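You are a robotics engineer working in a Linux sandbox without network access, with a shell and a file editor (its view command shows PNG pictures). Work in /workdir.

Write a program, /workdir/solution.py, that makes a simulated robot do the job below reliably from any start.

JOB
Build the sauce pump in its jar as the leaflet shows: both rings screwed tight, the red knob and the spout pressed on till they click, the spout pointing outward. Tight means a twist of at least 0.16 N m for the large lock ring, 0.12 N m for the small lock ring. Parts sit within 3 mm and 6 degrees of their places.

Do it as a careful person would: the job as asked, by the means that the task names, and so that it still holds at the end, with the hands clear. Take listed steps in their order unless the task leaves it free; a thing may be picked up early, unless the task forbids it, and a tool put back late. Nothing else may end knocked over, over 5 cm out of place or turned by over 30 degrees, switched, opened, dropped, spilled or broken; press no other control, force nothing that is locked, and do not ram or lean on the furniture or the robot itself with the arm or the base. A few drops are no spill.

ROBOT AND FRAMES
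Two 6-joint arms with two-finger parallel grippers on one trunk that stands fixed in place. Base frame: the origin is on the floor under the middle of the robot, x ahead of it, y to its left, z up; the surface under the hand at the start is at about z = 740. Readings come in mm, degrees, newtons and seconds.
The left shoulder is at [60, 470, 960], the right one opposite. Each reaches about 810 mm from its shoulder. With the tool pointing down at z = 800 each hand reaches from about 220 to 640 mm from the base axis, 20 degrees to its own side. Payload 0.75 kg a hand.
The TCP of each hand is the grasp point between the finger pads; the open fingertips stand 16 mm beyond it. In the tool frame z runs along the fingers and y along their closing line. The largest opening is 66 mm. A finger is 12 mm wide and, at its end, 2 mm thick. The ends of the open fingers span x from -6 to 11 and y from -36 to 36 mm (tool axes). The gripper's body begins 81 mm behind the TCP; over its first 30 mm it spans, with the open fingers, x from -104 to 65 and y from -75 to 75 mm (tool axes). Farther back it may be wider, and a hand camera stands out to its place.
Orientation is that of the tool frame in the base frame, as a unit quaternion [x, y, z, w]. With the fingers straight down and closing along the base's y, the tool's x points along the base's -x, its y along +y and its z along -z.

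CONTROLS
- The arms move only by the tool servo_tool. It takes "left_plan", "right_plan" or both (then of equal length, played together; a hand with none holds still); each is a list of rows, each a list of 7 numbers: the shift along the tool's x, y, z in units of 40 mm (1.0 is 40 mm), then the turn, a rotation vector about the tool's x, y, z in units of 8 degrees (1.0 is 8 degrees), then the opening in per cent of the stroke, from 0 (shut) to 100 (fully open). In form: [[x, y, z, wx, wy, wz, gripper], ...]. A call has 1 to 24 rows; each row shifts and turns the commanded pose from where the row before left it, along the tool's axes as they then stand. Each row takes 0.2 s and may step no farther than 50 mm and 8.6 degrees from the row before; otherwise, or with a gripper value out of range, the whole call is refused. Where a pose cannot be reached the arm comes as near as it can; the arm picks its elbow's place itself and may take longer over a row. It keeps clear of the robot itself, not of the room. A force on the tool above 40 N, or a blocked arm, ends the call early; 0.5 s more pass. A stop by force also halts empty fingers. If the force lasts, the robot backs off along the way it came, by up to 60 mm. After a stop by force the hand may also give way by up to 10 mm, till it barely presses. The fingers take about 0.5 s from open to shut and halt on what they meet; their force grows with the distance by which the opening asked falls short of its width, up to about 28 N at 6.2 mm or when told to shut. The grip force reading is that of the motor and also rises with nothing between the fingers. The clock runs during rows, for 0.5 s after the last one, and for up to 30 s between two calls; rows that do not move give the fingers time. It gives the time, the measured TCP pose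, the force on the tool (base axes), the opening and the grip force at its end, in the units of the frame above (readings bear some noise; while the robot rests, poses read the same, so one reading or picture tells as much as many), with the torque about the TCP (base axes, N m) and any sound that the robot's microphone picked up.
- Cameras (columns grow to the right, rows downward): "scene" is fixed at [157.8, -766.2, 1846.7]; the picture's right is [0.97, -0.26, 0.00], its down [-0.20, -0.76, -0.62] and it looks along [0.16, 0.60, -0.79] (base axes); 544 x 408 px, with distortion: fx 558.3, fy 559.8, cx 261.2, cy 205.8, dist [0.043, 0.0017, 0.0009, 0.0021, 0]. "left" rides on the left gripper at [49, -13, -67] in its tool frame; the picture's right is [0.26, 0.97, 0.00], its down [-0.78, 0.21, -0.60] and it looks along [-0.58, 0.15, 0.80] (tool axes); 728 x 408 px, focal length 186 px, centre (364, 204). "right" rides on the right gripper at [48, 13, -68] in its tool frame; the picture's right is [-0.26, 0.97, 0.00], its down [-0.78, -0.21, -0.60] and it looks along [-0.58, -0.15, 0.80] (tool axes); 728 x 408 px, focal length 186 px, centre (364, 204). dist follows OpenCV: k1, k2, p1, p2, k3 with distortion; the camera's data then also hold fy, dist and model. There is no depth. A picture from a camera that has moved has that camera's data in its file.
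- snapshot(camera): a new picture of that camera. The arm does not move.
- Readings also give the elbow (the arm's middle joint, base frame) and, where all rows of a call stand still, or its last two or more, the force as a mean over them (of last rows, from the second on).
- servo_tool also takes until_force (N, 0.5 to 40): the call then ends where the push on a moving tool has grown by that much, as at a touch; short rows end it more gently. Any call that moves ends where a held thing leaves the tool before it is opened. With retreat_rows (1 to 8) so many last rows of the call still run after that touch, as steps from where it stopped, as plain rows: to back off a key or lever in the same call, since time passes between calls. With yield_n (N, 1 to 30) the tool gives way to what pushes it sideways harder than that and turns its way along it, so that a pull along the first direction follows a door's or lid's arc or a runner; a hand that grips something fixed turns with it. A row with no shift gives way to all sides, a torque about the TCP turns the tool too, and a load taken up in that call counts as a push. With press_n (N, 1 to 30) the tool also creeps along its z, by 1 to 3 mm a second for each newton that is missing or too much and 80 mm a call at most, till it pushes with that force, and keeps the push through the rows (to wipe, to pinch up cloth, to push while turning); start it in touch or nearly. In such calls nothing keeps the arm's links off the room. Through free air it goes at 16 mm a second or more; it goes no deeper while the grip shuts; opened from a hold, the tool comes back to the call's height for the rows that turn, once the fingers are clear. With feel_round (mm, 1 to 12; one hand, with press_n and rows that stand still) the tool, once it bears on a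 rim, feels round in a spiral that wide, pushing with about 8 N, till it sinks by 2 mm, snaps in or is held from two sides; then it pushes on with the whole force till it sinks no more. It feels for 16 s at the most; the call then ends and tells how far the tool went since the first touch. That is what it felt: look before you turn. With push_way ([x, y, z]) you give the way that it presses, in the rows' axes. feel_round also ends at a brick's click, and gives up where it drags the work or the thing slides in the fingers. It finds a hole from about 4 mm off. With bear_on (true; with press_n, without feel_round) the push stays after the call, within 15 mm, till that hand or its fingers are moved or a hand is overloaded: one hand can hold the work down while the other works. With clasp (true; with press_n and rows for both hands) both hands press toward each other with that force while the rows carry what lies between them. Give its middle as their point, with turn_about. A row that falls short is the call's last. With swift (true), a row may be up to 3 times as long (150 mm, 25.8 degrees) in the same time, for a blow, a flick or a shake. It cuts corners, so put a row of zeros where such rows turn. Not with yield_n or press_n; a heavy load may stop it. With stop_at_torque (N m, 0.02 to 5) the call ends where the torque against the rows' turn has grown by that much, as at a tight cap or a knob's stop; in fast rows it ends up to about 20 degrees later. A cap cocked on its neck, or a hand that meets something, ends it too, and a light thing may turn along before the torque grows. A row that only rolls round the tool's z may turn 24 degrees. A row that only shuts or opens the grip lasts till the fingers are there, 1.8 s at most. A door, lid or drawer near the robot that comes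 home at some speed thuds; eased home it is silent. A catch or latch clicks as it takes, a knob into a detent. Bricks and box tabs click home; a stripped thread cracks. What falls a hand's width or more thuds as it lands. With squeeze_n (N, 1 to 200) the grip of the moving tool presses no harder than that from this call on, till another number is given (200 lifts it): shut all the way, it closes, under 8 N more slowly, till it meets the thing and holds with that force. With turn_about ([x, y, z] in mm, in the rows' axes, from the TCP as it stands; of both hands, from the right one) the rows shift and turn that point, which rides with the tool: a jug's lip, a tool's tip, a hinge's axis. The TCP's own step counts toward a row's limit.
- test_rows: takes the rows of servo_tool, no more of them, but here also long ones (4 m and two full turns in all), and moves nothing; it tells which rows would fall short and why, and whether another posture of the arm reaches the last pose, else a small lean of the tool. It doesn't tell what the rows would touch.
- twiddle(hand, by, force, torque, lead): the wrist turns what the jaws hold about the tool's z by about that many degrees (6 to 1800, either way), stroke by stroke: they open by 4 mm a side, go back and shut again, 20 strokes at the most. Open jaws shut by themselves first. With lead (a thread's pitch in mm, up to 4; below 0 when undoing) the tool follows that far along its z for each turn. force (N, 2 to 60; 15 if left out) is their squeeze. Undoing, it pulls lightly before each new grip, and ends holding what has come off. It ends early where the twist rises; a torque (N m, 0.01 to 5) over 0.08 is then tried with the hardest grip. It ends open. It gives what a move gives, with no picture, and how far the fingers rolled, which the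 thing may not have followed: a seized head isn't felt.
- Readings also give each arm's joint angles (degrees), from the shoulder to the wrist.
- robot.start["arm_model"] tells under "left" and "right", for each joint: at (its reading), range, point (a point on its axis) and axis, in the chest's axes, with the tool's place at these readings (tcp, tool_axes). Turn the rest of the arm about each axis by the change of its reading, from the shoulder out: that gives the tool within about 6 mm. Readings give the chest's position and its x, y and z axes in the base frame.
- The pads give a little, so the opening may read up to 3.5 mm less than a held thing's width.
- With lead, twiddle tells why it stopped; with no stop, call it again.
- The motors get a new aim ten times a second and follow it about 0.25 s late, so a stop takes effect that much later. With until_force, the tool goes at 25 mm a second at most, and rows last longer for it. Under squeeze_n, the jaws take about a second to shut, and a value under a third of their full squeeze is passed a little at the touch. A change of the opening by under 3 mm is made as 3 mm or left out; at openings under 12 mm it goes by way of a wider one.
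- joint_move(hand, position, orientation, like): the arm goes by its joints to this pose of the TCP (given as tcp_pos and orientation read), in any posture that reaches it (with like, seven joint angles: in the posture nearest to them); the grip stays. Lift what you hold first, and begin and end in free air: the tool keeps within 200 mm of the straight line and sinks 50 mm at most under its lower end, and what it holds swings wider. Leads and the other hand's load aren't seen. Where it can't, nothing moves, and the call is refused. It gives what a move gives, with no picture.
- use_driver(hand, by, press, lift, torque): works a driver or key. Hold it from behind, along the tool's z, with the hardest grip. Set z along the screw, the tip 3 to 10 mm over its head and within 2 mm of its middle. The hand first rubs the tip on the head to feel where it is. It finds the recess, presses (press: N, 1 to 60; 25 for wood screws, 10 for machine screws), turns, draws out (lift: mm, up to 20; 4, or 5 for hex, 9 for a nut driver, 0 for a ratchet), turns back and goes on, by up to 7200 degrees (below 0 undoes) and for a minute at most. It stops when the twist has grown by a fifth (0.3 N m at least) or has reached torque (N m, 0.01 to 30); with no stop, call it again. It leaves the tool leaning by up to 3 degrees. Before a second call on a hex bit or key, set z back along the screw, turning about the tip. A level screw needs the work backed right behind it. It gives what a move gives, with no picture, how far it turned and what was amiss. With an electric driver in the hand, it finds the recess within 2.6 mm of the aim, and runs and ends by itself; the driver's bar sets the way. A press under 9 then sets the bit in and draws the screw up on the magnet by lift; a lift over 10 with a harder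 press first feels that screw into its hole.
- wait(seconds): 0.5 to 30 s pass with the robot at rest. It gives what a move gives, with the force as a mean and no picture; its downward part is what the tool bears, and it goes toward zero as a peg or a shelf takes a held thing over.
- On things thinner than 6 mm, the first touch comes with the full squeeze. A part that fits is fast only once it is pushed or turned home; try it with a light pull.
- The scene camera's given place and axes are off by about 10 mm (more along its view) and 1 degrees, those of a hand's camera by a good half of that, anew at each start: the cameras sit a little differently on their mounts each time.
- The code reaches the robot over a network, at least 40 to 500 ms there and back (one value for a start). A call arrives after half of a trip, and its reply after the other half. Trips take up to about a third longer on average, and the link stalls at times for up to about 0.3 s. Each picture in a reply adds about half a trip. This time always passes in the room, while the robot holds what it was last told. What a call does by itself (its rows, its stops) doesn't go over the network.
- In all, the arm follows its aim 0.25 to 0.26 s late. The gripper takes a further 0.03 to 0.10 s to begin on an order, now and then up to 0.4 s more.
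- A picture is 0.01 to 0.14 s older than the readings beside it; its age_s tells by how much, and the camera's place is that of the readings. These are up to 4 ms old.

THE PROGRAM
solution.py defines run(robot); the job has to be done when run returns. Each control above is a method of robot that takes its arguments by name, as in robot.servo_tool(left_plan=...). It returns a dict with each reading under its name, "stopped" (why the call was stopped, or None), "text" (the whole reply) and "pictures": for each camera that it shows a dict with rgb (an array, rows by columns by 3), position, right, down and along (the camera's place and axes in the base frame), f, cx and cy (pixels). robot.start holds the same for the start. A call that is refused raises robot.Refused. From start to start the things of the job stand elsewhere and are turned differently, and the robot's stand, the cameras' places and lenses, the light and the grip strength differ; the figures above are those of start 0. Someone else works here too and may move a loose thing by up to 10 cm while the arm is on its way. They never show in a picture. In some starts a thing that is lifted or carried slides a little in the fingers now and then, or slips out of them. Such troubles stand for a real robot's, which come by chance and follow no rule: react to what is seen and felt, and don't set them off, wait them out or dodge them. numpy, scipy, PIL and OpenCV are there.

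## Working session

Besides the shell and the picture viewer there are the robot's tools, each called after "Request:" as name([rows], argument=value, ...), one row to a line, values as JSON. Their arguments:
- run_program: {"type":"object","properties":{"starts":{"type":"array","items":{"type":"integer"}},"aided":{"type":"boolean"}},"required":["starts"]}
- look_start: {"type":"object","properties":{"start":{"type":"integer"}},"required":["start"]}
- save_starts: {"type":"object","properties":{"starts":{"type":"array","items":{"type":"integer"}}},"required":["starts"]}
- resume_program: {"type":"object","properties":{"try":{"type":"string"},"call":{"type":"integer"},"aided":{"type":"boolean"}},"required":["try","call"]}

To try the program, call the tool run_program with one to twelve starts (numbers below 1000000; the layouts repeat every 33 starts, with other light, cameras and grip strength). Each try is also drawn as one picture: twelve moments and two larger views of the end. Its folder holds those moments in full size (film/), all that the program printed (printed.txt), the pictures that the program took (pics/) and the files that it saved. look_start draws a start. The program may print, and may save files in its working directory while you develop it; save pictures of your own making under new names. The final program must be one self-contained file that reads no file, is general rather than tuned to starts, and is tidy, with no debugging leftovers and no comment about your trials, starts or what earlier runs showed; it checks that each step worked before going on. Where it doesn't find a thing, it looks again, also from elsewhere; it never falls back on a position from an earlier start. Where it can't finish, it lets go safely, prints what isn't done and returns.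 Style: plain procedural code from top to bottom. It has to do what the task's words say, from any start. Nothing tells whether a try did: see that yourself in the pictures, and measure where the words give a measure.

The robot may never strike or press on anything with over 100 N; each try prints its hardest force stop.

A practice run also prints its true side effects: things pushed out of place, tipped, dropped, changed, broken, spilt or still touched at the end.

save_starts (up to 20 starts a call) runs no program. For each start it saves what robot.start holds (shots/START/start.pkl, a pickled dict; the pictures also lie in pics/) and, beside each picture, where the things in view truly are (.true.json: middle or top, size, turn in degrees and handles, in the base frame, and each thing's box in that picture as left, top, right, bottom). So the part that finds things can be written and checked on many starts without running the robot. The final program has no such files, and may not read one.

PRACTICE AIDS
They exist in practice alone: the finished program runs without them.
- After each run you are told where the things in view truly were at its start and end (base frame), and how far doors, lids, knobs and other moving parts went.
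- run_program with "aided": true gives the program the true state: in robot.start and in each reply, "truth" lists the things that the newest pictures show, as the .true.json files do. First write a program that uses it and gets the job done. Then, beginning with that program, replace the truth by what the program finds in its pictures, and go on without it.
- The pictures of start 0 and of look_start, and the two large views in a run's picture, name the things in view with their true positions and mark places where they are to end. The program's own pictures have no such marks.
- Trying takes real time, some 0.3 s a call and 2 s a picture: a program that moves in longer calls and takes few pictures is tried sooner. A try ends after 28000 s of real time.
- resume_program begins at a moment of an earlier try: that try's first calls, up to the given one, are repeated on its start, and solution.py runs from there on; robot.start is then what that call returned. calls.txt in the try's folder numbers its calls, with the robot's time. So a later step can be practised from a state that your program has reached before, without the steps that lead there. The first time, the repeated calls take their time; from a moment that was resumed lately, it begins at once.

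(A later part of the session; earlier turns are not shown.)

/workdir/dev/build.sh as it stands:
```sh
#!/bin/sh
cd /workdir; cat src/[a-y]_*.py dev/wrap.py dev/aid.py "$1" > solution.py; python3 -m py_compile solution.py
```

```bash
cd /workdir; sed -n 126,175p runs/046_start107/log.txt | cut -c1-240; cat runs/046_start107/printed.txt | tail -5
```

```text
 237.7 #148    in hand spout [-0.05  0.03 -0.16] [-0.32  0.41  0.03] share 0.53 n 211
 237.7 #148    pump [268.68  47.44 754.51] yaw -92.5 tilt 0.0 moved [-1.01 -0.99 -1.62] share 0.63 n 56
 237.7 #148    pump [268.61  47.48 754.17] yaw -92.5 tilt 0.0 moved [-0.05 -0.07 -0.34] share 0.65 n 56
 239.4 #150    in hand spout [-0.04  0.01 -0.04] [-0.05  0.02  0.05] share 0.52 n 211
 239.4 #150    pump [268.49  47.57 753.62] yaw -92.3 tilt 0.0 moved [-0.09 -0.12 -2.51] share 0.61 n 134
 239.4 #150    pump [268.4   47.53 753.23] yaw -92.3 tilt 0.0 moved [ 0.04 -0.09 -0.39] share 0.62 n 134
 246.7 #157       settled 3 [ 0.26  0.68 -0.93]
 246.7 #157    GATE spout 132.0 err [ 0.52  0.57 -1.02] tilt 1 lean -67
 248.1 #158    past gate 124.9 [0.2 0.3 1.2]
 249.0 #159    down 119.2 [ 1.  -0.4  2.1]
 249.0 #159       truth spout [294.0, -11.0, 907.0] yaw -47.0 tilt 1
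 254.0 #164    pump [268.79  46.77 754.2 ] yaw -92.9 tilt 0.0 moved [ 0.74  0.42 -1.93] share 0.68 n 173
 254.0 #164    pump [268.69  46.74 753.88] yaw -92.9 tilt 0.0 moved [ 0.04 -0.1  -0.32] share 0.69 n 173
 254.0 #164    refit spout [267.41  10.82 872.42] yaw -46.7 tilt 0.5 moved [0.64 0.05 3.19] share 0.57 n 180
 254.0 #164    SEAT spout 2.5 tilt 0.5 share 0.57 yaw 46.2
 254.0 #164       truth spout [295.0, -11.0, 906.0] yaw -47.0 tilt 0
 254.0 #164       truth jar [276.0, 48.0, 796.0] yaw -92.0 tilt 0
 254.0 #164       truth body [276.0, 48.0, 822.0] yaw -93.0 tilt 0
 254.0 #164 PRESS spout left 1.6106188419303895 [268.21   9.03 920.38] yaw 133.3 tilt 180.0
 259.4 #166    pump [268.77  46.1  753.85] yaw -91.9 tilt 0.0 moved [ 0.64  0.12 -2.28] share 0.59 n 104
 259.4 #166    pump [268.86  46.18 753.59] yaw -91.8 tilt 0.0 moved [-0.08  0.08 -0.26] share 0.61 n 104
 259.4 #166    refit spout [267.18   9.68 870.2 ] yaw -46.9 tilt 0.8 moved [-0.2  -0.52  0.62] share 0.51 n 112
 263.8 #170       settled 0 [-0.16  0.18 -0.15]
 264.9 #171    width 10.5 33.6
 264.9 #172    in hand spout [-0.34  0.1   0.89] [-0.13  0.24 -0.2 ] share 0.47 n 139
 268.7 #174    pushed 6 None 117.53600669378216 [ 0.3  0.3 12.7]
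 269.7 #175    pushed 12 None 117.43597572212786 [ 0.6  1.1 17.7]
 270.6 #176    pushed 16 None 117.33590833128005 [ 1.2 -2.1 23.2]
 270.6 #177    >> servo_tool None ['heard: snap']
 271.6 #177    pushed 20 snap 115.97302641117142 [ 2.  -0.2 24.9]
 276.7 #183    pump [269.74  45.76 754.77] yaw -92.2 tilt 0.0 moved [ 0.4   0.89 -1.36] share 0.55 n 102
 276.7 #183    pump [269.76  45.77 754.45] yaw -92.3 tilt 0.0 moved [-0.01  0.02 -0.32] share 0.56 n 102
 276.7 #183    refit spout [266.85   9.68 870.77] yaw -90.3 tilt 0.9 moved [-0.14 -1.45  0.32] share 0.56 n 218
 276.7 #183    SEAT spout 0.3 tilt 0.9 share 0.56 yaw 2.0
 276.7 #183       truth spout [274.0, -20.0, 905.0] yaw -90.0 tilt 0
 276.7 #183       truth jar [276.0, 48.0, 796.0] yaw -92.0 tilt 0
 276.7 #183       truth body [277.0, 47.0, 822.0] yaw -94.0 tilt 0
 276.7 #183 CHECKPOINT spout
 282.3 #185 real time 460
The pump is built.
```

```bash
cd /workdir; grep -h -A3 "SEAT spout" runs/04[345]_start*/log.txt | grep -E "SEAT|truth (spout|body|jar)" | cut -c1-120 | awk '{printf "%s | ", $0; if (NR%4==0) print ""}' | sed -E 's/ +/ /g; s/\[[^]]*\]//g' | cut -c1-220
```

```text
 900.5 #628 SEAT spout 0.8 tilt 0.2 share 0.46 yaw 135.6 | 900.5 #628 truth spout  yaw 157.0 tilt 0 | 900.5 #628 truth jar  yaw -157.0 tilt 0 | 900.5 #628 truth body  yaw 21.0 tilt 0 | 
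 930.3 #649 SEAT spout -0.1 tilt 0.2 share 0.51 yaw -0.3 | 930.3 #649 truth spout  yaw 21.0 tilt 0 | 930.3 #649 truth jar  yaw -157.0 tilt 0 | 930.3 #649 truth body  yaw 21.0 tilt 0 | 
 790.8 #576 SEAT spout 1.5 tilt 0.4 share 0.48 yaw -30.8 | 790.8 #576 truth spout  yaw -126.0 tilt 0 | 790.8 #576 truth jar  yaw -93.0 tilt 0 | 790.8 #576 truth body  yaw -95.0 tilt 0 | 
 816.1 #598 SEAT spout 1.2 tilt 0.6 share 0.53 yaw 0.8 | 816.1 #598 truth spout  yaw -94.0 tilt 0 | 816.1 #598 truth jar  yaw -93.0 tilt 0 | 816.1 #598 truth body  yaw -94.0 tilt 0 | 
 836.9 #620 SEAT spout 2.0 tilt 0.5 share 0.53 yaw 1.0 | 836.9 #620 truth spout  yaw -94.0 tilt 0 | 836.9 #620 truth jar  yaw -93.0 tilt 0 | 836.9 #620 truth body  yaw -94.0 tilt 0 | 
 861.3 #646 SEAT spout 1.8 tilt 0.5 share 0.53 yaw 0.8 | 861.3 #646 truth spout  yaw -93.0 tilt 0 | 861.3 #646 truth jar  yaw -93.0 tilt 0 | 861.3 #646 truth body  yaw -94.0 tilt 0 | 
 886.2 #672 SEAT spout 1.2 tilt 0.5 share 0.52 yaw 0.9 | 886.2 #672 truth spout  yaw -93.0 tilt 0 | 886.2 #672 truth jar  yaw -93.0 tilt 0 | 886.2 #672 truth body  yaw -94.0 tilt 0 | 
 908.0 #695 SEAT spout 1.6 tilt 0.4 share 0.54 yaw 0.8 | 908.0 #695 truth spout  yaw -93.0 tilt 0 | 908.0 #695 truth jar  yaw -93.0 tilt 0 | 908.0 #695 truth body  yaw -94.0 tilt 0 | 
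 933.2 #722 SEAT spout 1.0 tilt 0.4 share 0.49 yaw 1.1 | 933.2 #722 truth spout  yaw -94.0 tilt 0 | 933.2 #722 truth jar  yaw -93.0 tilt 0 | 933.2 #722 truth body  yaw -94.0 tilt 0 | 
 996.6 #558 SEAT spout 0.5 tilt 0.0 share 0.54 yaw 0.5 | 996.6 #558 truth spout  yaw -91.0 tilt 0 | 996.6 #558 truth jar  yaw 90.0 tilt 0 | 996.6 #558 truth body  yaw -92.0 tilt 0 | 
1034.2 #580 SEAT spout -1.0 tilt 0.2 share 0.45 yaw -0.0 | 1034.2 #580 truth spout  yaw -91.0 tilt 0 | 1034.2 #580 truth jar  yaw 90.0 tilt 0 | 1034.2 #580 truth body  yaw -92.0 tilt 0 | 
 868.7 #618 SEAT spout 2.6 tilt 0.2 share 0.35 yaw -134.7 | 868.7 #618 truth spout  yaw -125.0 tilt 0 | 868.7 #618 truth jar  yaw -169.0 tilt 0 | 868.7 #618 truth body  yaw 10.0 tilt 0 | 
 899.7 #639 SEAT spout 0.8 tilt 0.6 share 0.52 yaw 0.5 | 899.7 #639 truth spout  yaw 11.0 tilt 0 | 899.7 #639 truth jar  yaw -169.0 tilt 0 | 899.7 #639 truth body  yaw 10.0 tilt 0 | 
 963.3 #543 SEAT spout 0.9 tilt 0.7 share 0.44 yaw -133.8 | 963.3 #543 truth spout  yaw 164.0 tilt 0 | 963.3 #543 truth jar  yaw 120.0 tilt 0 | 963.3 #543 truth body  yaw -62.0 tilt 0 | 
1001.6 #564 SEAT spout -0.2 tilt 0.2 share 0.54 yaw -0.6 | 1001.6 #564 truth spout  yaw -60.0 tilt 0 | 1001.6 #564 truth jar  yaw 120.0 tilt 0 | 1001.6 #564 truth body  yaw -61.0 tilt 0 | 
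 830.8 #576 SEAT spout 1.6 tilt 0.0 share 0.57 yaw -0.5 | 830.8 #576 truth spout  yaw 87.0 tilt 0 | 830.8 #576 truth jar  yaw 88.0 tilt 0 | 830.8 #576 truth body  yaw 87.0 tilt 0 | 
 860.4 #600 SEAT spout 1.0 tilt 0.0 share 0.61 yaw -0.6 | 860.4 #600 truth spout  yaw 86.0 tilt 0 | 860.4 #600 truth jar  yaw 88.0 tilt 0 | 860.4 #600 truth body  yaw 87.0 tilt 0 | 
1035.6 #547 SEAT spout 1.6 tilt 0.4 share 0.50 yaw -44.2 | 1035.6 #547 truth spout  yaw -127.0 tilt 0 | 1035.6 #547 truth jar  yaw -81.0 tilt 0 | 1035.6 #547 truth body  yaw -83.0 tilt 0 | 
1067.4 #567 SEAT spout 0.7 tilt 0.1 share 0.51 yaw -1.2 | 1067.4 #567 truth spout  yaw -83.0 tilt 0 | 1067.4 #567 truth jar  yaw -81.0 tilt 0 | 1067.4 #567 truth body  yaw -82.0 tilt 0 | 
1391.5 #658 SEAT spout 1.6 tilt 0.1 share 0.47 yaw -60.7 | 1391.5 #658 truth spout  yaw -147.0 tilt 0 | 1391.5 #658 truth jar  yaw -86.0 tilt 0 | 1391.5 #658 truth body  yaw -86.0 tilt 0 | 
1428.2 #677 SEAT spout 0.0 tilt 0.1 share 0.35 yaw -0.6 | 1428.2 #677 truth spout  yaw -87.0 tilt 0 | 1428.2 #677 truth jar  yaw -86.0 tilt 0 | 1428.2 #677 truth body  yaw -86.0 tilt 0 | 
 817.6 #530 SEAT spout 0.9 tilt 0.2 share 0.53 yaw 0.6 | 817.6 #530 truth spout  yaw -152.0 tilt 0 | 817.6 #530 truth jar  yaw -151.0 tilt 0 | 817.6 #530 truth body  yaw -152.0 tilt 0 | 
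 847.7 #552 SEAT spout 0.0 tilt 0.3 share 0.44 yaw 0.1 | 847.7 #552 truth spout  yaw -152.0 tilt 0 | 847.7 #552 truth jar  yaw -151.0 tilt 0 | 847.7 #552 truth body  yaw -152.0 tilt 0 | 
1135.4 #648 SEAT spout 2.2 tilt 0.2 share 0.45 yaw -43.7 | 1135.4 #648 truth spout  yaw -129.0 tilt 0 | 1135.4 #648 truth jar  yaw -83.0 tilt 0 | 1135.4 #648 truth body  yaw -85.0 tilt 0 | 
1168.2 #670 SEAT spout 0.9 tilt 0.1 share 0.41 yaw -1.2 | 1168.2 #670 truth spout  yaw -86.0 tilt 0 | 1168.2 #670 truth jar  yaw -83.0 tilt 0 | 1168.2 #670 truth body  yaw -85.0 tilt 0 | 
 812.5 #588 SEAT spout 0.8 tilt 0.3 share 0.59 yaw -29.9 | 812.5 #588 truth spout  yaw -136.0 tilt 0 | 812.5 #588 truth jar  yaw 75.0 tilt 0 | 812.5 #588 truth body  yaw -107.0 tilt 0 | 
 839.3 #612 SEAT spout 2.0 tilt 0.5 share 0.47 yaw -0.3 | 839.3 #612 truth spout  yaw -106.0 tilt 0 | 839.3 #612 truth jar  yaw 75.0 tilt 0 | 839.3 #612 truth body  yaw -107.0 tilt 0 | 
 865.8 #633 SEAT spout -1.3 tilt 0.2 share 0.45 yaw -0.4 | 865.8 #633 truth spout  yaw -106.0 tilt 0 | 865.8 #633 truth jar  yaw 75.0 tilt 0 | 865.8 #633 truth body  yaw -107.0 tilt 0 | 
 840.2 #533 SEAT spout 1.5 tilt 0.4 share 0.57 yaw -58.8 | 840.2 #533 truth spout  yaw -150.0 tilt 0 | 840.2 #533 truth jar  yaw -88.0 tilt 0 | 840.2 #533 truth body  yaw -89.0 tilt 0 | 
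 868.7 #553 SEAT spout 1.5 tilt 0.3 share 0.52 yaw 0.1 | 868.7 #553 truth spout  yaw -89.0 tilt 0 | 868.7 #553 truth jar  yaw -88.0 tilt 0 | 868.7 #553 truth body  yaw -89.0 tilt 0 | 
1089.4 #629 SEAT spout 1.3 tilt 0.2 share 0.36 yaw -46.4 | 1089.4 #629 truth spout  yaw -145.0 tilt 0 | 1089.4 #629 truth jar  yaw -97.0 tilt 0 | 1089.4 #629 truth body  yaw -99.0 tilt 0 | 
1121.5 #651 SEAT spout 1.9 tilt 0.4 share 0.36 yaw -1.0 | 1121.5 #651 truth spout  yaw -99.0 tilt 0 | 1121.5 #651 truth jar  yaw -97.0 tilt 0 | 1121.5 #651 truth body  yaw -99.0 tilt 0 | 
1148.7 #673 SEAT spout 1.1 tilt 0.3 share 0.33 yaw -0.8 | 1148.7 #673 truth spout  yaw -98.0 tilt 0 | 1148.7 #673 truth jar  yaw -97.0 tilt 0 | 1148.7 #673 truth body  yaw -99.0 tilt 0 | 
 814.5 #547 SEAT spout 1.1 tilt 0.5 share 0.50 yaw -45.5 | 814.5 #547 truth spout  yaw -133.0 tilt 0 | 814.5 #547 truth jar  yaw -86.0 tilt 0 | 814.5 #547 truth body  yaw -88.0 tilt 0 | 
 837.8 #566 SEAT spout 0.7 tilt 0.1 share 0.47 yaw -0.3 | 837.8 #566 truth spout  yaw -87.0 tilt 0 | 837.8 #566 truth jar  yaw -86.0 tilt 0 | 837.8 #566 truth body  yaw -87.0 tilt 0 | 
 796.7 #566 SEAT spout 0.8 tilt 0.1 share 0.42 yaw 16.4 | 796.7 #566 truth spout  yaw -172.0 tilt 0 | 796.7 #566 truth jar  yaw 171.0 tilt 0 | 796.7 #566 truth body  yaw 171.0 tilt 0 | 
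 824.6 #587 SEAT spout 1.2 tilt 0.3 share 0.52 yaw 0.1 | 824.6 #587 truth spout  yaw 172.0 tilt 0 | 824.6 #587 truth jar  yaw 171.0 tilt 0 | 824.6 #587 truth body  yaw 171.0 tilt 0 | 
 846.7 #581 SEAT spout 1.4 tilt 0.1 share 0.65 yaw 15.7 | 846.7 #581 truth spout  yaw -171.0 tilt 0 | 846.7 #581 truth jar  yaw -6.0 tilt 0 | 846.7 #581 truth body  yaw 173.0 tilt 0 | 
 869.6 #601 SEAT spout 0.8 tilt 0.2 share 0.59 yaw 0.3 | 869.6 #601 truth spout  yaw 174.0 tilt 0 | 869.6 #601 truth jar  yaw -6.0 tilt 0 | 869.6 #601 truth body  yaw 173.0 tilt 0 | 
```

```bash
cd /workdir; cat src/d_move.py
```

```text
# ---------------------------------------------------------------- moving

# Friction holds each joint back by about this much, whichever way it turns.
PLAY = np.radians([0.1, 0.68, 0.34, 0.14, 0.15, 0.14])
# The joints sag by this much more for each 100 mm that the wrist is farther out.
SAG = np.radians([0, -0.3, 0.26, 0, -0.15, 0])
STIFFNESS = np.array([72e3, 255e3, 280e3, 48e3, 75e3, 20e3])


def start_arms(robot):
    state["robot"] = robot
    for hand in HANDS:
        pose = read_pose(robot.start, hand)
        mount = inverse(pose) @ camera_pose(robot.start["pictures"][hand])
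        shoulder = np.add(robot.start["arm_model"][hand]["point"][1], robot.start["chest position"])
        arms[hand].update({"shoulder": shoulder, "base": np.zeros(3), "offsets": np.zeros(6), "mount": mount,
                           "given mount": mount, "command": pose, "opening": STROKE, "way": np.zeros(6),
                           "lag": np.radians([0, -0.8, -0.3, 0, 0, 0]), "unsure": True, "load": None, "grip": None})
    take_readings(robot.start)
    state["view"] = view_of("left", robot.start["pictures"]["left"])


def take_readings(reply):
    for hand in HANDS:
        arm = arms[hand]
        arm["joints"] = joints_for(hand, read_pose(reply, hand))
        arm["width"] = reply[hand + "_grip_width"]
        arm["force"] = np.array(reply[hand + "_wrist_force"])
        if arm["load"]:
            places[arm["load"]] = true_pose(hand) @ arm["grip"]
            if any(sound in str(reply.get("heard")) for sound in ("snap", "click")):
                state["clicked"].add(arm["load"])
    state["reply"] = reply
    return reply


def forget_command(hand):
    """After a stop, or a call that steers by itself, the command lies only about at the measured pose."""
    arms[hand].update(command=forward(hand, arms[hand]["joints"] + arms[hand]["lag"] / 2), unsure=True)


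def renew_command(hand):
    """Rows are steps from the commanded pose; where that is not known exactly, a move by the joints sets it."""
    arm = arms[hand]
    if arm["unsure"]:
        pose = forward(hand, arm["joints"] + arm["lag"])
        with suppress(state["robot"].Refused):
            reply = state["robot"].joint_move(hand=hand, position=pose[:3, 3].tolist(), like=state["reply"][hand + "_joint angles"],
                                              orientation=Rotation.from_matrix(pose[:3, :3]).as_quat().tolist())
            arm.update(command=pose, unsure=bool(take_readings(reply)["stopped"]))


def rows_through(hand, poses):
    rows, last = [], arms[hand]["command"]
    for pose in poses:
        step = inverse(last) @ pose
        spin = Rotation.from_matrix(step[:3, :3]).as_rotvec()
        widest = 23 if abs(step[:3, 3]).max() < 1e-6 and abs(spin[:2]).max() < 1e-6 else 8.3
        count = int(max(np.linalg.norm(step[:3, 3]) / 48, np.degrees(np.linalg.norm(spin)) / widest)) + 1
        for k in range(count):
            shift = Rotation.from_rotvec(-spin * k / count).apply(step[:3, 3] / count)
            rows.append([*(shift / 40).round(8).tolist(), *(np.degrees(spin) / 8 / count).round(8).tolist(),
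                         float(100 * arms[hand]["opening"] / STROKE)])
        last = pose
    return rows


def send(commands, **options):
    """Plays commanded poses, {hand: [pose, ...]}; returns why the robot stopped, or None."""
    rows = {hand: rows_through(hand, poses) for hand, poses in commands.items()}
    length = max(map(len, rows.values()))
    for own in rows.values():
        own += [[0.0] * 6 + own[-1][6:]] * (length - len(own))
    for first in range(0, length, 24):
        plans = {hand + "_plan": own[first:first + 24] for hand, own in rows.items()}
        reply = take_readings(state["robot"].servo_tool(**plans, **options))
        if reply["stopped"] or "out of reach" in reply["text"]:
            for hand in commands:
                forget_command(hand)
            return reply["stopped"] or "out of reach"
    for hand, poses in commands.items():
        arms[hand]["command"] = poses[-1]
    return None


def joints_along(hand, start, goal, stride):
    """Joint readings on the straight way from one true pose to another; the wrist rolls within its range."""
    first, last = readings_for(hand, start), readings_for(hand, goal)
    swing = np.degrees(np.arccos(np.clip(start[:3, 2] @ goal[:3, 2], -1, 1)))
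    twist = np.degrees(abs(wrap(last[0] - first[0]) - last[5] + first[5]))
    count = int(max(np.linalg.norm(goal[:3, 3] - start[:3, 3]) / stride, np.hypot(swing, twist) / 7.5)) + 1
    path = []
    for share in np.arange(1, count + 1) / count:
        blend = start + share * (goal - start)
        joints = readings_for(hand, make_pose(blend[:3, 3], np.outer(unit(blend[:3, 2]), UP)))
        joints[5] = first[5] + share * (last[5] - first[5])
        path.append(joints)
    return path


def commands_along(hand, goals, stride, force):
    """Commanded poses that lead each joint by its sag, its friction and its share of the force to be exerted."""
    arm, commands = arms[hand], []
    before, start = arm["joints"], true_pose(hand)
    for goal in goals:
        for joints in joints_along(hand, start, goal, stride):
            moving = abs(joints - before) > np.radians([0.03, 0.04, 0.05, 0.1, 0.1, 0.2])
            arm["way"] = np.where(moving, np.sign(joints - before), arm["way"])
            before = np.where(moving, joints, before)
            work = np.array([apply(forward(hand, joints + step), PAD) @ force for step in [np.zeros(6), *(1e-4 * np.eye(6))]])
            strain = (work[1:] - work[0]) / 1e-4 / STIFFNESS
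            arm["way"] = np.where((abs(strain) > PLAY / 2) & ~(moving & any(force[:2])), np.sign(strain), arm["way"])
            out = UPPER_ARM * np.sin(joints[1] + ELBOW_OFFSET) + FOREARM * np.sin(joints[1] + joints[2])
            led = joints + arm["lag"] + SAG * (out - 450) / 100 + arm["way"] * PLAY + strain
            led[2] = max(led[2], ELBOW_OFFSET + 0.12)
            commands.append(forward(hand, led))
        start = goal
    return commands


def move_both(goals, stride=40.0, force=None, **options):
    """Moves the hands through true poses, {hand: [pose, ...]}, in touch with a force or in free air, where it learns their sag."""
    commands = {hand: commands_along(hand, poses, stride, 0 * UP if force is None else force) for hand, poses in goals.items()}
    stopped = send({hand: poses + poses[-1:] for hand, poses in commands.items()}, **options)
    if force is None and not stopped:
        for hand, poses in goals.items():
            miss = np.clip(readings_for(hand, poses[-1]) - arms[hand]["joints"], -0.02, 0.02)
            arms[hand]["lag"] = np.clip(arms[hand]["lag"] + 0.7 * miss, -0.035, 0.035)
    return stopped


def move(hand, *goals, **options):
    return move_both({hand: goals}, **options)


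def aim_at(hand, goal, tip):
    """The goal or, where the tool already stands almost so, its present pose moved to bring the tip there."""
    pose = true_pose(hand)
    if Rotation.from_matrix(pose[:3, :3].T @ goal[:3, :3]).magnitude() > np.radians(0.8):
        return goal
    return shifted(pose, apply(goal, tip) - apply(pose, tip))


def settle(hand, goal, tip=PAD, within=0.7, heights=()):
    """Comes down by way of the heights over the goal, till a point of the tool rests where the goal has it."""
    for height in (*heights, 0):
        move(hand, aim_at(hand, shifted(goal, height * UP), tip), stride=12)
    for _ in range(4):
        miss = apply(goal, tip) - apply(true_pose(hand), tip)
        if np.hypot(*miss[:2]) < within and abs(miss[2]) < 1.6 or move(hand, aim_at(hand, goal, tip), stride=12):
            break
    log('      settled', _, apply(true_pose(hand), tip) - apply(goal, tip))  #dev


def set_opening(hand, opening, rows=1, **options):
    arms[hand]["opening"] = float(np.clip(opening, 0, STROKE))
    send({hand: [arms[hand]["command"]] * rows}, **options)
    return arms[hand]["width"]


def roll(hand, angle, step, **options):
    """Rolls the hand about its own axis, by so many degrees a row."""
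    angles = np.linspace(0, np.radians(angle), int(np.ceil(abs(angle) / step)) + 1)[1:]
    return send({hand: [arms[hand]["command"] @ upright(0, 0, 0, part) for part in angles]}, **options)


def view_of(hand, picture):
    rotation = camera_pose(picture)[:3, :3] @ arms[hand]["given mount"][:3, :3].T
    joints = joints_for(hand, make_pose(state["reply"][hand + "_tcp_pos"], rotation))
    return place_view({"hand": hand, "rgb": np.asarray(picture["rgb"]), "f": picture["f"], "joints": joints,
                       "centre": np.array([picture["cx"], picture["cy"]]) - 0.5, "width": arms[hand]["width"],
                       "things": {name: (pose, SHAPES[name]["solids"]) for name, pose in places.items()}})


def look(hand):
    return view_of(hand, state["robot"].snapshot(camera=hand)["pictures"][hand])


# Hand poses of a look round: x, y to the hand's own side, height, heading toward the middle, lean, roll.
FIRST_SURVEY = [(300, 110, 230, 0, 0, 0), (380, 110, 210, 10, 35, 0), (450, 150, 200, 70, 10, 0), (450, 230, 200, -10, 20, 0),
                (440, 330, 230, 50, 30, 0), (490, 440, 200, 10, 25, 0), (330, 430, 210, -20, 10, 0),
                (290, 290, 220, 20, 30, 0), (380, 220, 240, -60, 10, 0)]
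SECOND_SURVEY = [(330, 120, 195, 40, 10, 100), (510, 90, 200, 40, 35, 120), (550, 250, 200, 25, 25, 120),
                 (540, 400, 200, 10, 15, 120), (380, 400, 195, 0, 0, 100), (300, 260, 195, 20, 0, 60)]


def survey(stations):
    """Both hands pass the stations on their own sides, half a round apart, and take pictures."""
    views = []
    for hand in HANDS:
        renew_command(hand)
    for k in range(len(stations)):
        goals = {}
        for hand, side, ahead in (("left", 1, len(stations) // 2), ("right", -1, 0)):
            x, y, height, heading, lean, spin = stations[(k + ahead) % len(stations)]
            goals[hand] = [make_pose([x, side * y, state["table"] + height], pointing(-side * heading, lean, side * spin))]
        move_both(goals)
        views += [look(hand) for hand in HANDS]
    return views
```

```bash
cd /workdir; cat src/g_hand.py
```

```text
# ---------------------------------------------------------------- checking by sight

def refit(name, views, spread, search=14):
    """Corrects the place of a part from pictures; returns the share of its edges that were found."""
    correction, share, count = fit_edges(SHAPES[name], [places[name]] * len(views), views, spread, [name], search)
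    places[name] = places[name] @ correction
    log('   refit', name, ps(places[name]), 'moved', correction[:3, 3], 'share %.2f n %d' % (share, count))  #dev
    return share


def refit_load(hand, view, first=False):
    """Corrects how the load sits between the fingers: they may shift it as they shut, and it may sink or swing in them."""
    arm, name = arms[hand], arms[hand]["load"]
    across, pose = view["tool"][:3, 1], view["tool"] @ arm["grip"]
    ahead = unit(np.cross(across, UP))
    frame = inverse(pose) @ make_pose(apply(view["tool"], PAD), np.column_stack([ahead, across, np.cross(ahead, across)]))
    spread = [1.5, 0.7, 0.4, 0.015, 0.04, 0.02] if first else [0.3, 0.3, 1.5, 0.01, 0.03, 0.01]
    correction, share, count = fit_edges(SHAPES[name], [pose], [view], spread, [name], 14, frame)
    best = 1.25 * share + 0.04
    hold = apply(pose, SHAPES[name]["corners"])[:, 2].max() - apply(view["tool"], PAD)[2]
    slips = [(sunk, 0) for sunk in np.arange(4, min(hold + 6, 27), 3.5)]
    slips += [(sunk, swing) for sunk in (0, 7) for swing in (-0.3, -0.15, 0.15, 0.3)]
    for sunk, swing in slips if name not in ENCLOSED else []:
        slip = nudge(frame, [0, 0, -sunk, 0, swing, 0])
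        spread = [0.3, 0.3, 1.5, 0.01, 0.05 if swing else 0.012, 0.01]
        found, score, _ = fit_edges(SHAPES[name], [pose @ slip], [view], spread, [name], 10, frame)
        if score * (0.92 if swing else 1) > best:
            correction, best = slip @ found, score * (0.92 if swing else 1)
            share = -score  #dev
    c = inverse(frame) @ correction @ frame  #dev
    log('   in hand', name, c[:3, 3], np.degrees(Rotation.from_matrix(c[:3, :3]).as_rotvec()), 'share %.2f n %d' % (share, count))  #dev
    arm["grip"] = arm["grip"] @ correction
    places[name] = true_pose(hand) @ arm["grip"]
    view["things"][name] = places[name], SHAPES[name]["solids"]


def distance_from(name, pose):
    corners = SHAPES[name]["corners"]
    return np.linalg.norm(apply(places[name], corners) - apply(pose, corners), axis=1).max()


def sighted(hand, name):
    """Looks at a part; returns how far it was from its known place, endless if it is not seen near there."""
    before, views = places[name], [look(hand)]
    share, colour = refit(name, views, resting_spread(name, 4, 0.7)), match(name, places[name], views)
    log('   sighted', name, 'share %.2f colour %.2f' % (share, colour)); say_truth(name)  #dev
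    if share < (0.2 if colour > 0.55 else 0.38):
        places[name] = before
        return np.inf
    return distance_from(name, before)


def nearest_hand(point):
    return min(HANDS, key=lambda hand: np.linalg.norm(point - arms[hand]["shoulder"]))


def view_from(hand, point, height, heading, lean):
    """Takes a picture from over the point, or from as near to that as there is room."""
    points = obstacles()
    for more in range(0, 130, 20):
        pose = raised(hand, make_pose([*point[:2], state["table"]], pointing(heading, lean)), state["table"] + height + more)
        if room(hand, pose, STROKE, points) > 25:
            break
    arms[hand]["opening"] = STROKE
    go(hand, pose)
    return look(hand)


def views_round(point, height):
    """Pictures of a point from several sides."""
    hand = nearest_hand(point)
    outward = unit((point - arms[hand]["shoulder"]) * [1, 1, 0])
    heading = np.degrees(np.arctan2(outward[1], outward[0]))
    make_way(hand)
    return [view_from(hand, point - back * outward + aside * np.cross(UP, outward), height, heading + swing, 15)
            for back, aside, swing in ((110, 0, 0), (50, 70, -35), (50, -70, 35), (0, 0, 0))]


def search(name, last, height=165):
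    """Finds a thing that is not where it was thought to be: close to that point at first, then all over the bench."""
    TAG[0] = 'search ' + name; log('SEARCH', name, last)  #dev
    views = views_round(last, height)
    score, pose = locate(name, make_scan(views, last[0] + [-140, 140], last[1] + [-140, 140]))
    log('   found', score, ps(pose)); say_truth(name)  #dev
    if score < 0.17:
        for hand, side in zip(HANDS, (1, -1)):
            make_way(hand)
            views += [view_from(hand, [x, side * y], max(z, height), -side * heading, lean) for x, y, z, heading, lean, _ in FIRST_SURVEY]
        score, pose = locate(name, make_scan(views, *BENCH))
        log('   found', score, ps(pose)); say_truth(name)  #dev
    if score < 0.1:
        raise RuntimeError("the %s is not to be seen" % name)
    places[name] = pose
    bed_down(name)


# ---------------------------------------------------------------- taking and setting down

def reach_for(hand, name, grasp, opening):
    """Brings the open fingers round a part; False if it has moved and the grasp has to be chosen anew."""
    rise, planned = hover_rise(name, places[name], grasp), places[name]
    make_way(hand)
    arms[hand]["opening"] = STROKE
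    go(hand, shifted(planned @ grasp, rise * UP))
    for k in range(4):
        moved = sighted(hand, name)
        if moved == np.inf:
            search(name, middle_of(name))
        if distance_from(name, planned) > 14:
            return False
        if moved == np.inf:
            make_way(hand)
            go(hand, shifted(places[name] @ grasp, rise * UP))
        if moved == np.inf or k and moved < 2.5:
            arms[hand]["opening"] = min(opening, STROKE)
            settle(hand, places[name] @ grasp, within=1.2, heights=(rise - 18, 5))
            return True
        move(hand, shifted(places[name] @ grasp, (rise - 8) * UP), stride=12)
    return False


def back_off(hand, height):
    """Draws the open fingers back along themselves, then up."""
    pose = true_pose(hand) @ make_pose([0, 0, -min(height, 45 if lean_of(true_pose(hand)) > 45 else 0)])
    move(hand, pose, raised(hand, pose, true_pose(hand)[2, 3] + height), stride=15)
    renew_command(hand)


def in_fingers(hand):
    return arms[hand]["load"] and -4.5 < arms[hand]["width"] - arms[hand]["span"] < 3


def holds(hand):
    if not in_fingers(hand):
        raise RuntimeError("the %s is not in the fingers" % arms[hand]["load"])


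def grip(hand, name, grasp, width):
    set_opening(hand, 0, squeeze_n=200)
    held = inverse(true_pose(hand)) @ places[name]
    arms[hand].update(load=name, span=width, grip=shifted(held, [0, -apply(held @ grasp, PAD)[1], 0]))
    log('   width', arms[hand]["width"], state["reply"][hand + "_finger_force"])  #dev
    holds(hand)


def lift_clear(hand):
    """Lifts the load straight up, off whatever it stands in or on."""
    name = arms[hand]["load"]
    corners, points = apply(places[name], SHAPES[name]["corners"]), obstacles()
    below = cKDTree(apply(places[name], skin(name))[:, :2]).query(points[:, :2])[0] < 5
    rise = points[below, 2].max(initial=0) + 14 - corners[:, 2].min()
    move(hand, raised(hand, true_pose(hand), true_pose(hand)[2, 3] + max(rise, 26)), stride=12)


def pick(name, way):
    """Takes a part in the planned way; False if it has moved and the way has to be planned anew."""
    hand = way["hand"]
    TAG[0] = 'pick ' + name; log('PICK', name, hand, 'cost %.1f' % way["cost"], ps(places[name] @ way["grasp"]), way["pull"])  #dev
    if not reach_for(hand, name, way["grasp"], way["width"] + 12):
        return False
    grip(hand, name, way["grasp"], way["width"])
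    if way["pull"].any():
        move(hand, shifted(true_pose(hand), way["pull"]), stride=5, force=3 * UP)
        log('   pulled', ps(places[name]), arms[hand]["force"]); say_truth(name)  #dev
    lift_clear(hand)
    holds(hand)
    refit_load(hand, look(hand), True)
    return True


def tool_for(hand, pose):
    return pose @ inverse(arms[hand]["grip"])


def let_go(hand):
    set_opening(hand, arms[hand]["width"] + 11, rows=2)
    name, arms[hand]["load"] = arms[hand]["load"], None
    back_off(hand, max(apply(places[name], SHAPES[name]["corners"])[:, 2].max() - true_pose(hand)[2, 3], 0) + 40)


def lose(name):
    state["lost"][name] = places.pop(name)
    state["fallen"].add(name)


def set_down(hand, goal):
    name = arms[hand]["load"]
    TAG[0] = 'park ' + name; log('PARK', name, ps(goal))  #dev
    go(hand, tool_for(hand, shifted(goal, 24 * UP)))
    holds(hand)
    refit_load(hand, look(hand))
    for height in (13, 5):
        move(hand, tool_for(hand, shifted(goal, height * UP)), stride=10)
    move(hand, tool_for(hand, shifted(goal, -UP)), stride=5, force=-UP)
    log('   set', ps(places[name]), arms[hand]["force"])  #dev
    let_go(hand)
    places[name] = make_pose([*places[name][:2, 3], goal[2, 3]], goal[:3, :3])
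    bed_down(name)
    if sighted(hand, name) == np.inf:
        lose(name)
        raise RuntimeError("the %s is not where it was set down" % name)


def shoulder_distances(points):
    return np.array([np.linalg.norm((points - arms[hand]["shoulder"])[..., :2], axis=-1) for hand in HANDS])


def loose_neighbours(name, within):
    others = [other for other in GRIPS if other in places and other != name and other not in built]
    gaps = {other: gap(apply(inverse(places[name]), apply(places[other], skin(other))), SHAPES[name]["bulk"]) for other in others}
    return sorted((other for other in others if gaps[other] < within), key=gaps.get)


def uppermost(name):
    """The part itself or, if one lies on it, that one."""
    return next((other for other in loose_neighbours(name, 2) if other in ROUND and places[other][2, 3] > places[name][2, 3] + 5), name)


def free_spots(name, lying, keep_out=(), between=False):
    """Lists of poses for the part, lying in one of these ways on the open mat, the best spot first; if asked, between both hands."""
    spots = make_scan([], (240, 620), (-480, 480), 15)["grid"].reshape(-1, 3)
    points = np.vstack([obstacles(name), *keep_out])
    tall = points[points[:, 2] > state["table"] + 70]
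    free, roomy = (cKDTree(cloud[:, :2]).query(spots[:, :2])[0] for cloud in (points, tall))
    free -= np.ptp(apply(lying[0], SHAPES[name]["corners"])[:, :2], axis=0).min() / 2
    reach = shoulder_distances(spots).max(0) if between else shoulder_distances(spots).min(0)
    cost = 40 / free.clip(1, 60) + 250 / roomy.clip(1, 130) + (reach / 560) ** 8 + (260 / reach) ** 6
    cost += np.linalg.norm(spots - places[name][:3, 3], axis=1) / 250 + 12 / mat_margin(spots).clip(1, 60)
    cost[(free < 13) | (reach > 700) | (mat_margin(spots) < 15)] = np.inf
    flat = points[points[:, 2] < state["table"] + 140] * [1, 1, 0] + (state["table"] + 8) * UP
    while cost.min() < np.inf:
        spot = spots[cost.argmin()]
        poses = [shifted(pose, spot - middle_of(name, pose) * [1, 1, 0]) for rest in lying for pose in turns_of(rest)]
        poses = [pose for pose in poses if gap(apply(inverse(pose), flat), SHAPES[name]["bulk"]) > 12]
        poses = [pose for pose in poses if mat_margin(apply(pose, SHAPES[name]["corners"])).min() > 4]
        cost[np.linalg.norm(spots - spot, axis=1) < (45 if poses else 20)] = np.inf
        if poses:
            yield poses


def parking_way(name, lying, keep_out, between, onward):
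    """A way to a free spot from which the part can go on as the onward task asks or, with none, can be taken by each hand."""
    best = {"cost": np.inf}
    for count, poses in enumerate(islice(free_spots(name, lying, keep_out, between), 12)):
        if name == "spout" and abs(places[name][2, 1]) > 0.9:
            poses = [pose for pose in poses if pose[2, 1] * places[name][2, 1] > 0]
        task = task_for(name, poses, 4)
        way = plan(task, places[name]) if poses else best
        if way["cost"] < best["cost"] and (onward or between):
            tolls = [plan(onward, pose)["cost"] if onward else sum(plan(task_for(name, [pose], 4, [hand]), pose)["cost"] for hand in HANDS)
                     for pose in poses[:1 if name in ROUND else None]]
            way = plan(task, places[name], np.array(tolls))
        best = min(best, way, key=lambda found: found["cost"])
        if best["cost"] < (30 if onward or between else 18) + 4 * count:
            break
    return best


def park(name, keep_out=(), between=False, onward=None):
    """Moves a part to a free spot, if asked between both hands; False if there is no way to."""
    for _ in range(4):
        way = parking_way(name, bench_rests(name), keep_out, between, onward)
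        if way["cost"] == np.inf and name in state["fallen"] and not (between or onward):
            way = parking_way(name, [lowered(name, places[name][:3, :3])], keep_out, between, onward)
        if way["cost"] == np.inf:
            break
        if pick(name, way):
            set_down(way["hand"], way["goal"])
            return True
    return False
```

```bash
cd /workdir; cp -r src tmp/src_046; dev/build.sh dev/e18.py; wc solution.py
```

```text
  2196  14042 110065 solution.py
```

Request:
run_program(starts=[122,123,124,125,126,127], aided=true)

```text
start 122: the program ran to its end; ended at 1012 s after 657 calls; force stops 0; side effects: none; picture: runs/047_start122/film.png
truly, at the start (base frame, mm): pump jar middle [559.0, 74.0, 796.0], turned 2.0 degrees; pump body middle [524.0, 318.0, 806.0], turned 88.0 degrees; large valve ball middle [565.0, -44.0, 749.0], turned -81.0 degrees; small valve ball middle [325.0, 32.0, 747.0], turned -20.0 degrees; pump spring middle [384.0, 360.0, 762.0], turned -77.0 degrees; piston rod middle [485.0, 417.0, 798.0], turned 107.0 degrees; pump lid middle [419.0, 240.0, 751.0], turned -86.0 degrees; guide bush middle [606.0, 243.0, 751.0], turned -162.0 degrees; portion collar middle [314.0, 293.0, 745.0], turned -149.0 degrees; portion collar middle [412.0, -19.0, 745.0], turned 70.0 degrees; large lock ring middle [589.0, -145.0, 754.0], turned 102.0 degrees; small lock ring middle [348.0, -99.0, 747.0], turned 80.0 degrees; plunger knob middle [360.0, 96.0, 751.0], turned -53.0 degrees; pump spout middle [496.0, -225.0, 751.0], turned 43.0 degrees; drying block middle [491.0, -123.0, 750.0], turned -89.0 degrees; wooden grip middle [480.0, 510.0, 780.0], turned 90.0 degrees
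truly, at the end (base frame, mm): pump jar middle [341.0, 69.0, 796.0], turned 1.0 degrees; pump body middle [341.0, 69.0, 822.0], turned 0.0 degrees; piston rod middle [311.0, 69.0, 896.0], turned 80.0 degrees; pump lid middle [341.0, 69.0, 857.0], turned 1.0 degrees; guide bush middle [311.0, 68.0, 892.0], turned 22.0 degrees; portion collar middle [311.0, 69.0, 920.0], turned -179.0 degrees; portion collar middle [311.0, 68.0, 909.0], turned 41.0 degrees; large lock ring middle [311.0, 69.0, 882.0], turned 135.0 degrees; small lock ring middle [377.0, 69.0, 876.0], turned 51.0 degrees; plunger knob middle [311.0, 69.0, 953.0], turned 171.0 degrees; pump spout middle [408.0, 67.0, 905.0], turned -4.0 degrees; end knob middle [390.0, 530.0, 750.0], turned 90.0 degrees; wooden grip middle [480.0, 510.0, 780.0], turned 90.0 degrees; heat guard middle [410.0, 620.0, 747.0], turned 90.0 degrees; three-armed stem middle [562.0, 610.0, 812.0], turned -90.0 degrees; drying block middle [491.0, -123.0, 750.0], turned -89.0 degrees
The pump is built.

start 123: the program ran to its end; ended at 883 s after 616 calls; force stops 0; side effects: none; picture: runs/047_start123/film.png
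truly, at the start (base frame, mm): pump jar middle [472.0, 21.0, 796.0], turned 76.0 degrees; pump body middle [599.0, 126.0, 806.0], turned -90.0 degrees; large valve ball middle [628.0, -175.0, 749.0], turned 27.0 degrees; small valve ball middle [290.0, -17.0, 747.0], turned 75.0 degrees; pump spring middle [638.0, 327.0, 762.0], turned -95.0 degrees; piston rod middle [512.0, 294.0, 798.0], turned 62.0 degrees; pump lid middle [394.0, 189.0, 751.0], turned 12.0 degrees; guide bush middle [517.0, 223.0, 751.0], turned -3.0 degrees; portion collar middle [308.0, -66.0, 745.0], turned 176.0 degrees; portion collar middle [494.0, -265.0, 745.0], turned -177.0 degrees; large lock ring middle [605.0, 1.0, 754.0], turned -101.0 degrees; small lock ring middle [634.0, -73.0, 747.0], turned -156.0 degrees; plunger knob middle [307.0, -249.0, 751.0], turned 161.0 degrees; pump spout middle [628.0, -242.0, 751.0], turned -49.0 degrees; wooden grip middle [480.0, 410.0, 780.0], turned 90.0 degrees; end knob middle [390.0, 430.0, 750.0], turned 90.0 degrees
truly, at the end (base frame, mm): pump jar middle [325.0, 12.0, 796.0], turned 77.0 degrees; pump body middle [325.0, 11.0, 822.0], turned -105.0 degrees; small valve ball middle [316.0, -23.0, 848.0], turned 101.0 degrees; piston rod middle [332.0, 41.0, 896.0], turned 33.0 degrees; pump lid middle [325.0, 12.0, 857.0], turned -104.0 degrees; guide bush middle [332.0, 40.0, 892.0], turned -32.0 degrees; large lock ring middle [332.0, 40.0, 882.0], turned -177.0 degrees; end knob middle [390.0, 430.0, 750.0], turned 90.0 degrees; wooden grip middle [480.0, 410.0, 780.0], turned 90.0 degrees; heat guard middle [410.0, 520.0, 747.0], turned 90.0 degrees; knurled nut middle [345.0, 650.0, 747.0], turned 90.0 degrees; three-armed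 stem middle [562.0, 510.0, 812.0], turned -90.0 degrees; drying block middle [555.0, -220.0, 750.0], turned -90.0 degrees
The pump is built.

start 124: the program ran to its end; ended at 1007 s after 611 calls; force stops 1, the hardest at 40 N; side effects: none; picture: runs/047_start124/film.png
truly, at the start (base frame, mm): pump jar middle [515.0, -40.0, 796.0], turned -92.0 degrees; pump body middle [336.0, 255.0, 806.0], turned -106.0 degrees; large valve ball middle [290.0, -37.0, 749.0], turned -46.0 degrees; small valve ball middle [347.0, -54.0, 747.0], turned -74.0 degrees; pump spring middle [614.0, -48.0, 762.0], turned 167.0 degrees; piston rod middle [538.0, 308.0, 798.0], turned 109.0 degrees; pump lid middle [485.0, 170.0, 751.0], turned -69.0 degrees; guide bush middle [323.0, 148.0, 751.0], turned -163.0 degrees; portion collar middle [627.0, -93.0, 745.0], turned 6.0 degrees; portion collar middle [340.0, 64.0, 745.0], turned 63.0 degrees; large lock ring middle [733.0, -222.0, 754.0], turned 107.0 degrees; small lock ring middle [326.0, -294.0, 747.0], turned -158.0 degrees; plunger knob middle [340.0, -171.0, 751.0], turned 87.0 degrees; pump spout middle [457.0, -212.0, 751.0], turned -140.0 degrees; drying block middle [555.0, -220.0, 750.0], turned -90.0 degrees; wooden grip middle [480.0, 410.0, 780.0], turned 90.0 degrees
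truly, at the end (base frame, mm): pump jar middle [321.0, 14.0, 796.0], turned -89.0 degrees; pump body middle [321.0, 14.0, 822.0], turned -89.0 degrees; pump lid middle [322.0, 15.0, 857.0], turned -89.0 degrees; portion collar middle [627.0, -93.0, 745.0], turned 6.0 degrees; portion collar middle [425.0, -310.0, 745.0], turned -57.0 degrees; large lock ring middle [320.0, 46.0, 894.0], turned -163.0 degrees; small lock ring middle [326.0, -294.0, 747.0], turned -158.0 degrees; plunger knob middle [340.0, -171.0, 751.0], turned 87.0 degrees; pump spout middle [457.0, -212.0, 751.0], turned -140.0 degrees; end knob middle [390.0, 430.0, 750.0], turned 90.0 degrees; wooden grip middle [480.0, 410.0, 780.0], turned 90.0 degrees; heat guard middle [410.0, 520.0, 747.0], turned 90.0 degrees; knurled nut middle [345.0, 650.0, 747.0], turned 90.0 degrees; three-armed stem middle [562.0, 510.0, 812.0], turned -90.0 degrees; drying block middle [555.0, -220.0, 750.0], turned -90.0 degrees
the lid does not show in its place
the lid is not to be seen
the large ring does not show in its place
the large ring is not to be seen
the large ring cannot be picked up
the large ring cannot be picked up
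the large ring cannot be picked up
the large ring cannot be picked up
Stopped (too many mishaps). Not fitted: large ring, small ring, first collar, second collar, spout, knob.

start 125: the program ran to its end; ended at 845 s after 604 calls; force stops 0; side effects: none; picture: runs/047_start125/film.png
truly, at the start (base frame, mm): pump jar middle [429.0, -35.0, 796.0], turned -88.0 degrees; pump body middle [531.0, 350.0, 806.0], turned 176.0 degrees; large valve ball middle [423.0, -250.0, 749.0], turned -121.0 degrees; pump spring middle [636.0, 275.0, 762.0], turned -116.0 degrees; piston rod middle [294.0, 226.0, 798.0], turned 113.0 degrees; pump lid middle [394.0, 179.0, 751.0], turned -75.0 degrees; guide bush middle [317.0, -88.0, 751.0], turned 3.0 degrees; portion collar middle [359.0, -155.0, 745.0], turned 158.0 degrees; portion collar middle [303.0, -164.0, 745.0], turned -92.0 degrees; large lock ring middle [322.0, -14.0, 754.0], turned 107.0 degrees; small lock ring middle [318.0, -301.0, 747.0], turned 91.0 degrees; plunger knob middle [527.0, 9.0, 751.0], turned -99.0 degrees; pump spout middle [326.0, -232.0, 751.0], turned -7.0 degrees; drying block middle [505.0, -220.0, 750.0], turned -90.0 degrees; wooden grip middle [430.0, 410.0, 780.0], turned 90.0 degrees; end knob middle [340.0, 430.0, 750.0], turned 90.0 degrees
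truly, at the end (base frame, mm): pump jar middle [266.0, -3.0, 796.0], turned -89.0 degrees; pump body middle [266.0, -4.0, 822.0], turned -91.0 degrees; pump lid middle [266.0, -4.0, 857.0], turned -90.0 degrees; large lock ring middle [267.0, 26.0, 882.0], turned 31.0 degrees; small lock ring middle [266.0, -40.0, 876.0], turned 106.0 degrees; plunger knob middle [266.0, 25.0, 953.0], turned -128.0 degrees; pump spout middle [266.0, -71.0, 905.0], turned -90.0 degrees; wooden grip middle [430.0, 410.0, 780.0], turned 90.0 degrees; end knob middle [340.0, 430.0, 750.0], turned 90.0 degrees; heat guard middle [360.0, 520.0, 747.0], turned 90.0 degrees; three-armed stem middle [512.0, 510.0, 812.0], turned -90.0 degrees; drying block middle [505.0, -220.0, 750.0], turned -90.0 degrees; rosette board middle [450.0, 720.0, 754.0], turned -90.0 degrees
The pump is built.

start 126: the program ran to its end; ended at 995 s after 642 calls; force stops 0; side effects: none; picture: runs/047_start126/film.png
truly, at the start (base frame, mm): pump jar middle [526.0, -82.0, 796.0], turned -90.0 degrees; pump body middle [636.0, 254.0, 806.0], turned -98.0 degrees; large valve ball middle [559.0, -403.0, 749.0], turned -102.0 degrees; small valve ball middle [561.0, -188.0, 747.0], turned -136.0 degrees; pump spring middle [507.0, 255.0, 762.0], turned -176.0 degrees; piston rod middle [617.0, 143.0, 798.0], turned 67.0 degrees; pump lid middle [513.0, 126.0, 751.0], turned -107.0 degrees; guide bush middle [389.0, 149.0, 751.0], turned -116.0 degrees; portion collar middle [619.0, -120.0, 745.0], turned -105.0 degrees; portion collar middle [405.0, -121.0, 745.0], turned -179.0 degrees; large lock ring middle [449.0, -219.0, 754.0], turned -98.0 degrees; small lock ring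 middle [354.0, -142.0, 747.0], turned 141.0 degrees; plunger knob middle [396.0, -71.0, 751.0], turned 167.0 degrees; pump spout middle [442.0, -357.0, 751.0], turned -130.0 degrees; drying block middle [605.0, -270.0, 750.0], turned -90.0 degrees; wooden grip middle [530.0, 360.0, 780.0], turned 90.0 degrees
truly, at the end (base frame, mm): pump jar middle [364.0, 11.0, 796.0], turned -89.0 degrees; pump body middle [364.0, 10.0, 822.0], turned -91.0 degrees; piston rod middle [364.0, 40.0, 896.0], turned 36.0 degrees; pump lid middle [364.0, 10.0, 857.0], turned -90.0 degrees; guide bush middle [364.0, 40.0, 892.0], turned 20.0 degrees; portion collar middle [364.0, 40.0, 909.0], turned -88.0 degrees; large lock ring middle [364.0, 40.0, 882.0], turned -147.0 degrees; small lock ring middle [363.0, -26.0, 876.0], turned -71.0 degrees; plunger knob middle [364.0, 40.0, 953.0], turned -21.0 degrees; pump spout middle [363.0, -57.0, 905.0], turned -91.0 degrees; end knob middle [440.0, 380.0, 750.0], turned 90.0 degrees; heat guard middle [460.0, 470.0, 747.0], turned 90.0 degrees; wooden grip middle [530.0, 360.0, 780.0], turned 90.0 degrees; knurled nut middle [395.0, 600.0, 747.0], turned 90.0 degrees; three-armed stem middle [612.0, 460.0, 812.0], turned -90.0 degrees; drying block middle [605.0, -270.0, 750.0], turned -90.0 degrees
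The pump is built.

start 127: the program ran to its end; ended at 1143 s after 832 calls; force stops 1, the hardest at 40 N; side effects: none; picture: runs/047_start127/film.png
truly, at the start (base frame, mm): pump jar middle [490.0, -85.0, 796.0], turned -81.0 degrees; pump body middle [667.0, 216.0, 806.0], turned -168.0 degrees; large valve ball middle [623.0, -137.0, 749.0], turned 151.0 degrees; small valve ball middle [333.0, -254.0, 747.0], turned -119.0 degrees; pump spring middle [297.0, -21.0, 762.0], turned 179.0 degrees; piston rod middle [458.0, 273.0, 798.0], turned 67.0 degrees; pump lid middle [344.0, 152.0, 751.0], turned 1.0 degrees; guide bush middle [545.0, 149.0, 751.0], turned 122.0 degrees; portion collar middle [381.0, -144.0, 745.0], turned -51.0 degrees; portion collar middle [448.0, -213.0, 745.0], turned 113.0 degrees; large lock ring middle [407.0, -279.0, 754.0], turned 176.0 degrees; small lock ring middle [398.0, -384.0, 747.0], turned 73.0 degrees; plunger knob middle [522.0, 64.0, 751.0], turned -44.0 degrees; pump spout middle [677.0, -352.0, 751.0], turned 52.0 degrees; drying block middle [555.0, -270.0, 750.0], turned -90.0 degrees; wooden grip middle [480.0, 360.0, 780.0], turned 90.0 degrees
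truly, at the end (base frame, mm): pump jar middle [318.0, 2.0, 796.0], turned -80.0 degrees; pump body middle [318.0, 2.0, 822.0], turned 99.0 degrees; pump lid middle [318.0, 2.0, 857.0], turned 100.0 degrees; guide bush middle [323.0, -27.0, 892.0], turned 28.0 degrees; portion collar middle [323.0, -27.0, 909.0], turned -132.0 degrees; portion collar middle [323.0, -27.0, 920.0], turned 138.0 degrees; large lock ring middle [323.0, -28.0, 882.0], turned 127.0 degrees; small lock ring middle [312.0, 37.0, 876.0], turned -127.0 degrees; plunger knob middle [323.0, -27.0, 953.0], turned -64.0 degrees; pump spout middle [306.0, 68.0, 905.0], turned 101.0 degrees; end knob middle [390.0, 380.0, 750.0], turned 90.0 degrees; wooden grip middle [480.0, 360.0, 780.0], turned 90.0 degrees; heat guard middle [410.0, 470.0, 747.0], turned 90.0 degrees; knurled nut middle [345.0, 600.0, 747.0], turned 90.0 degrees; three-armed stem middle [562.0, 460.0, 812.0], turned -90.0 degrees; drying block middle [555.0, -270.0, 750.0], turned -90.0 degrees
the lid does not show in its place
the small ring does not get tight
The pump is built.
```

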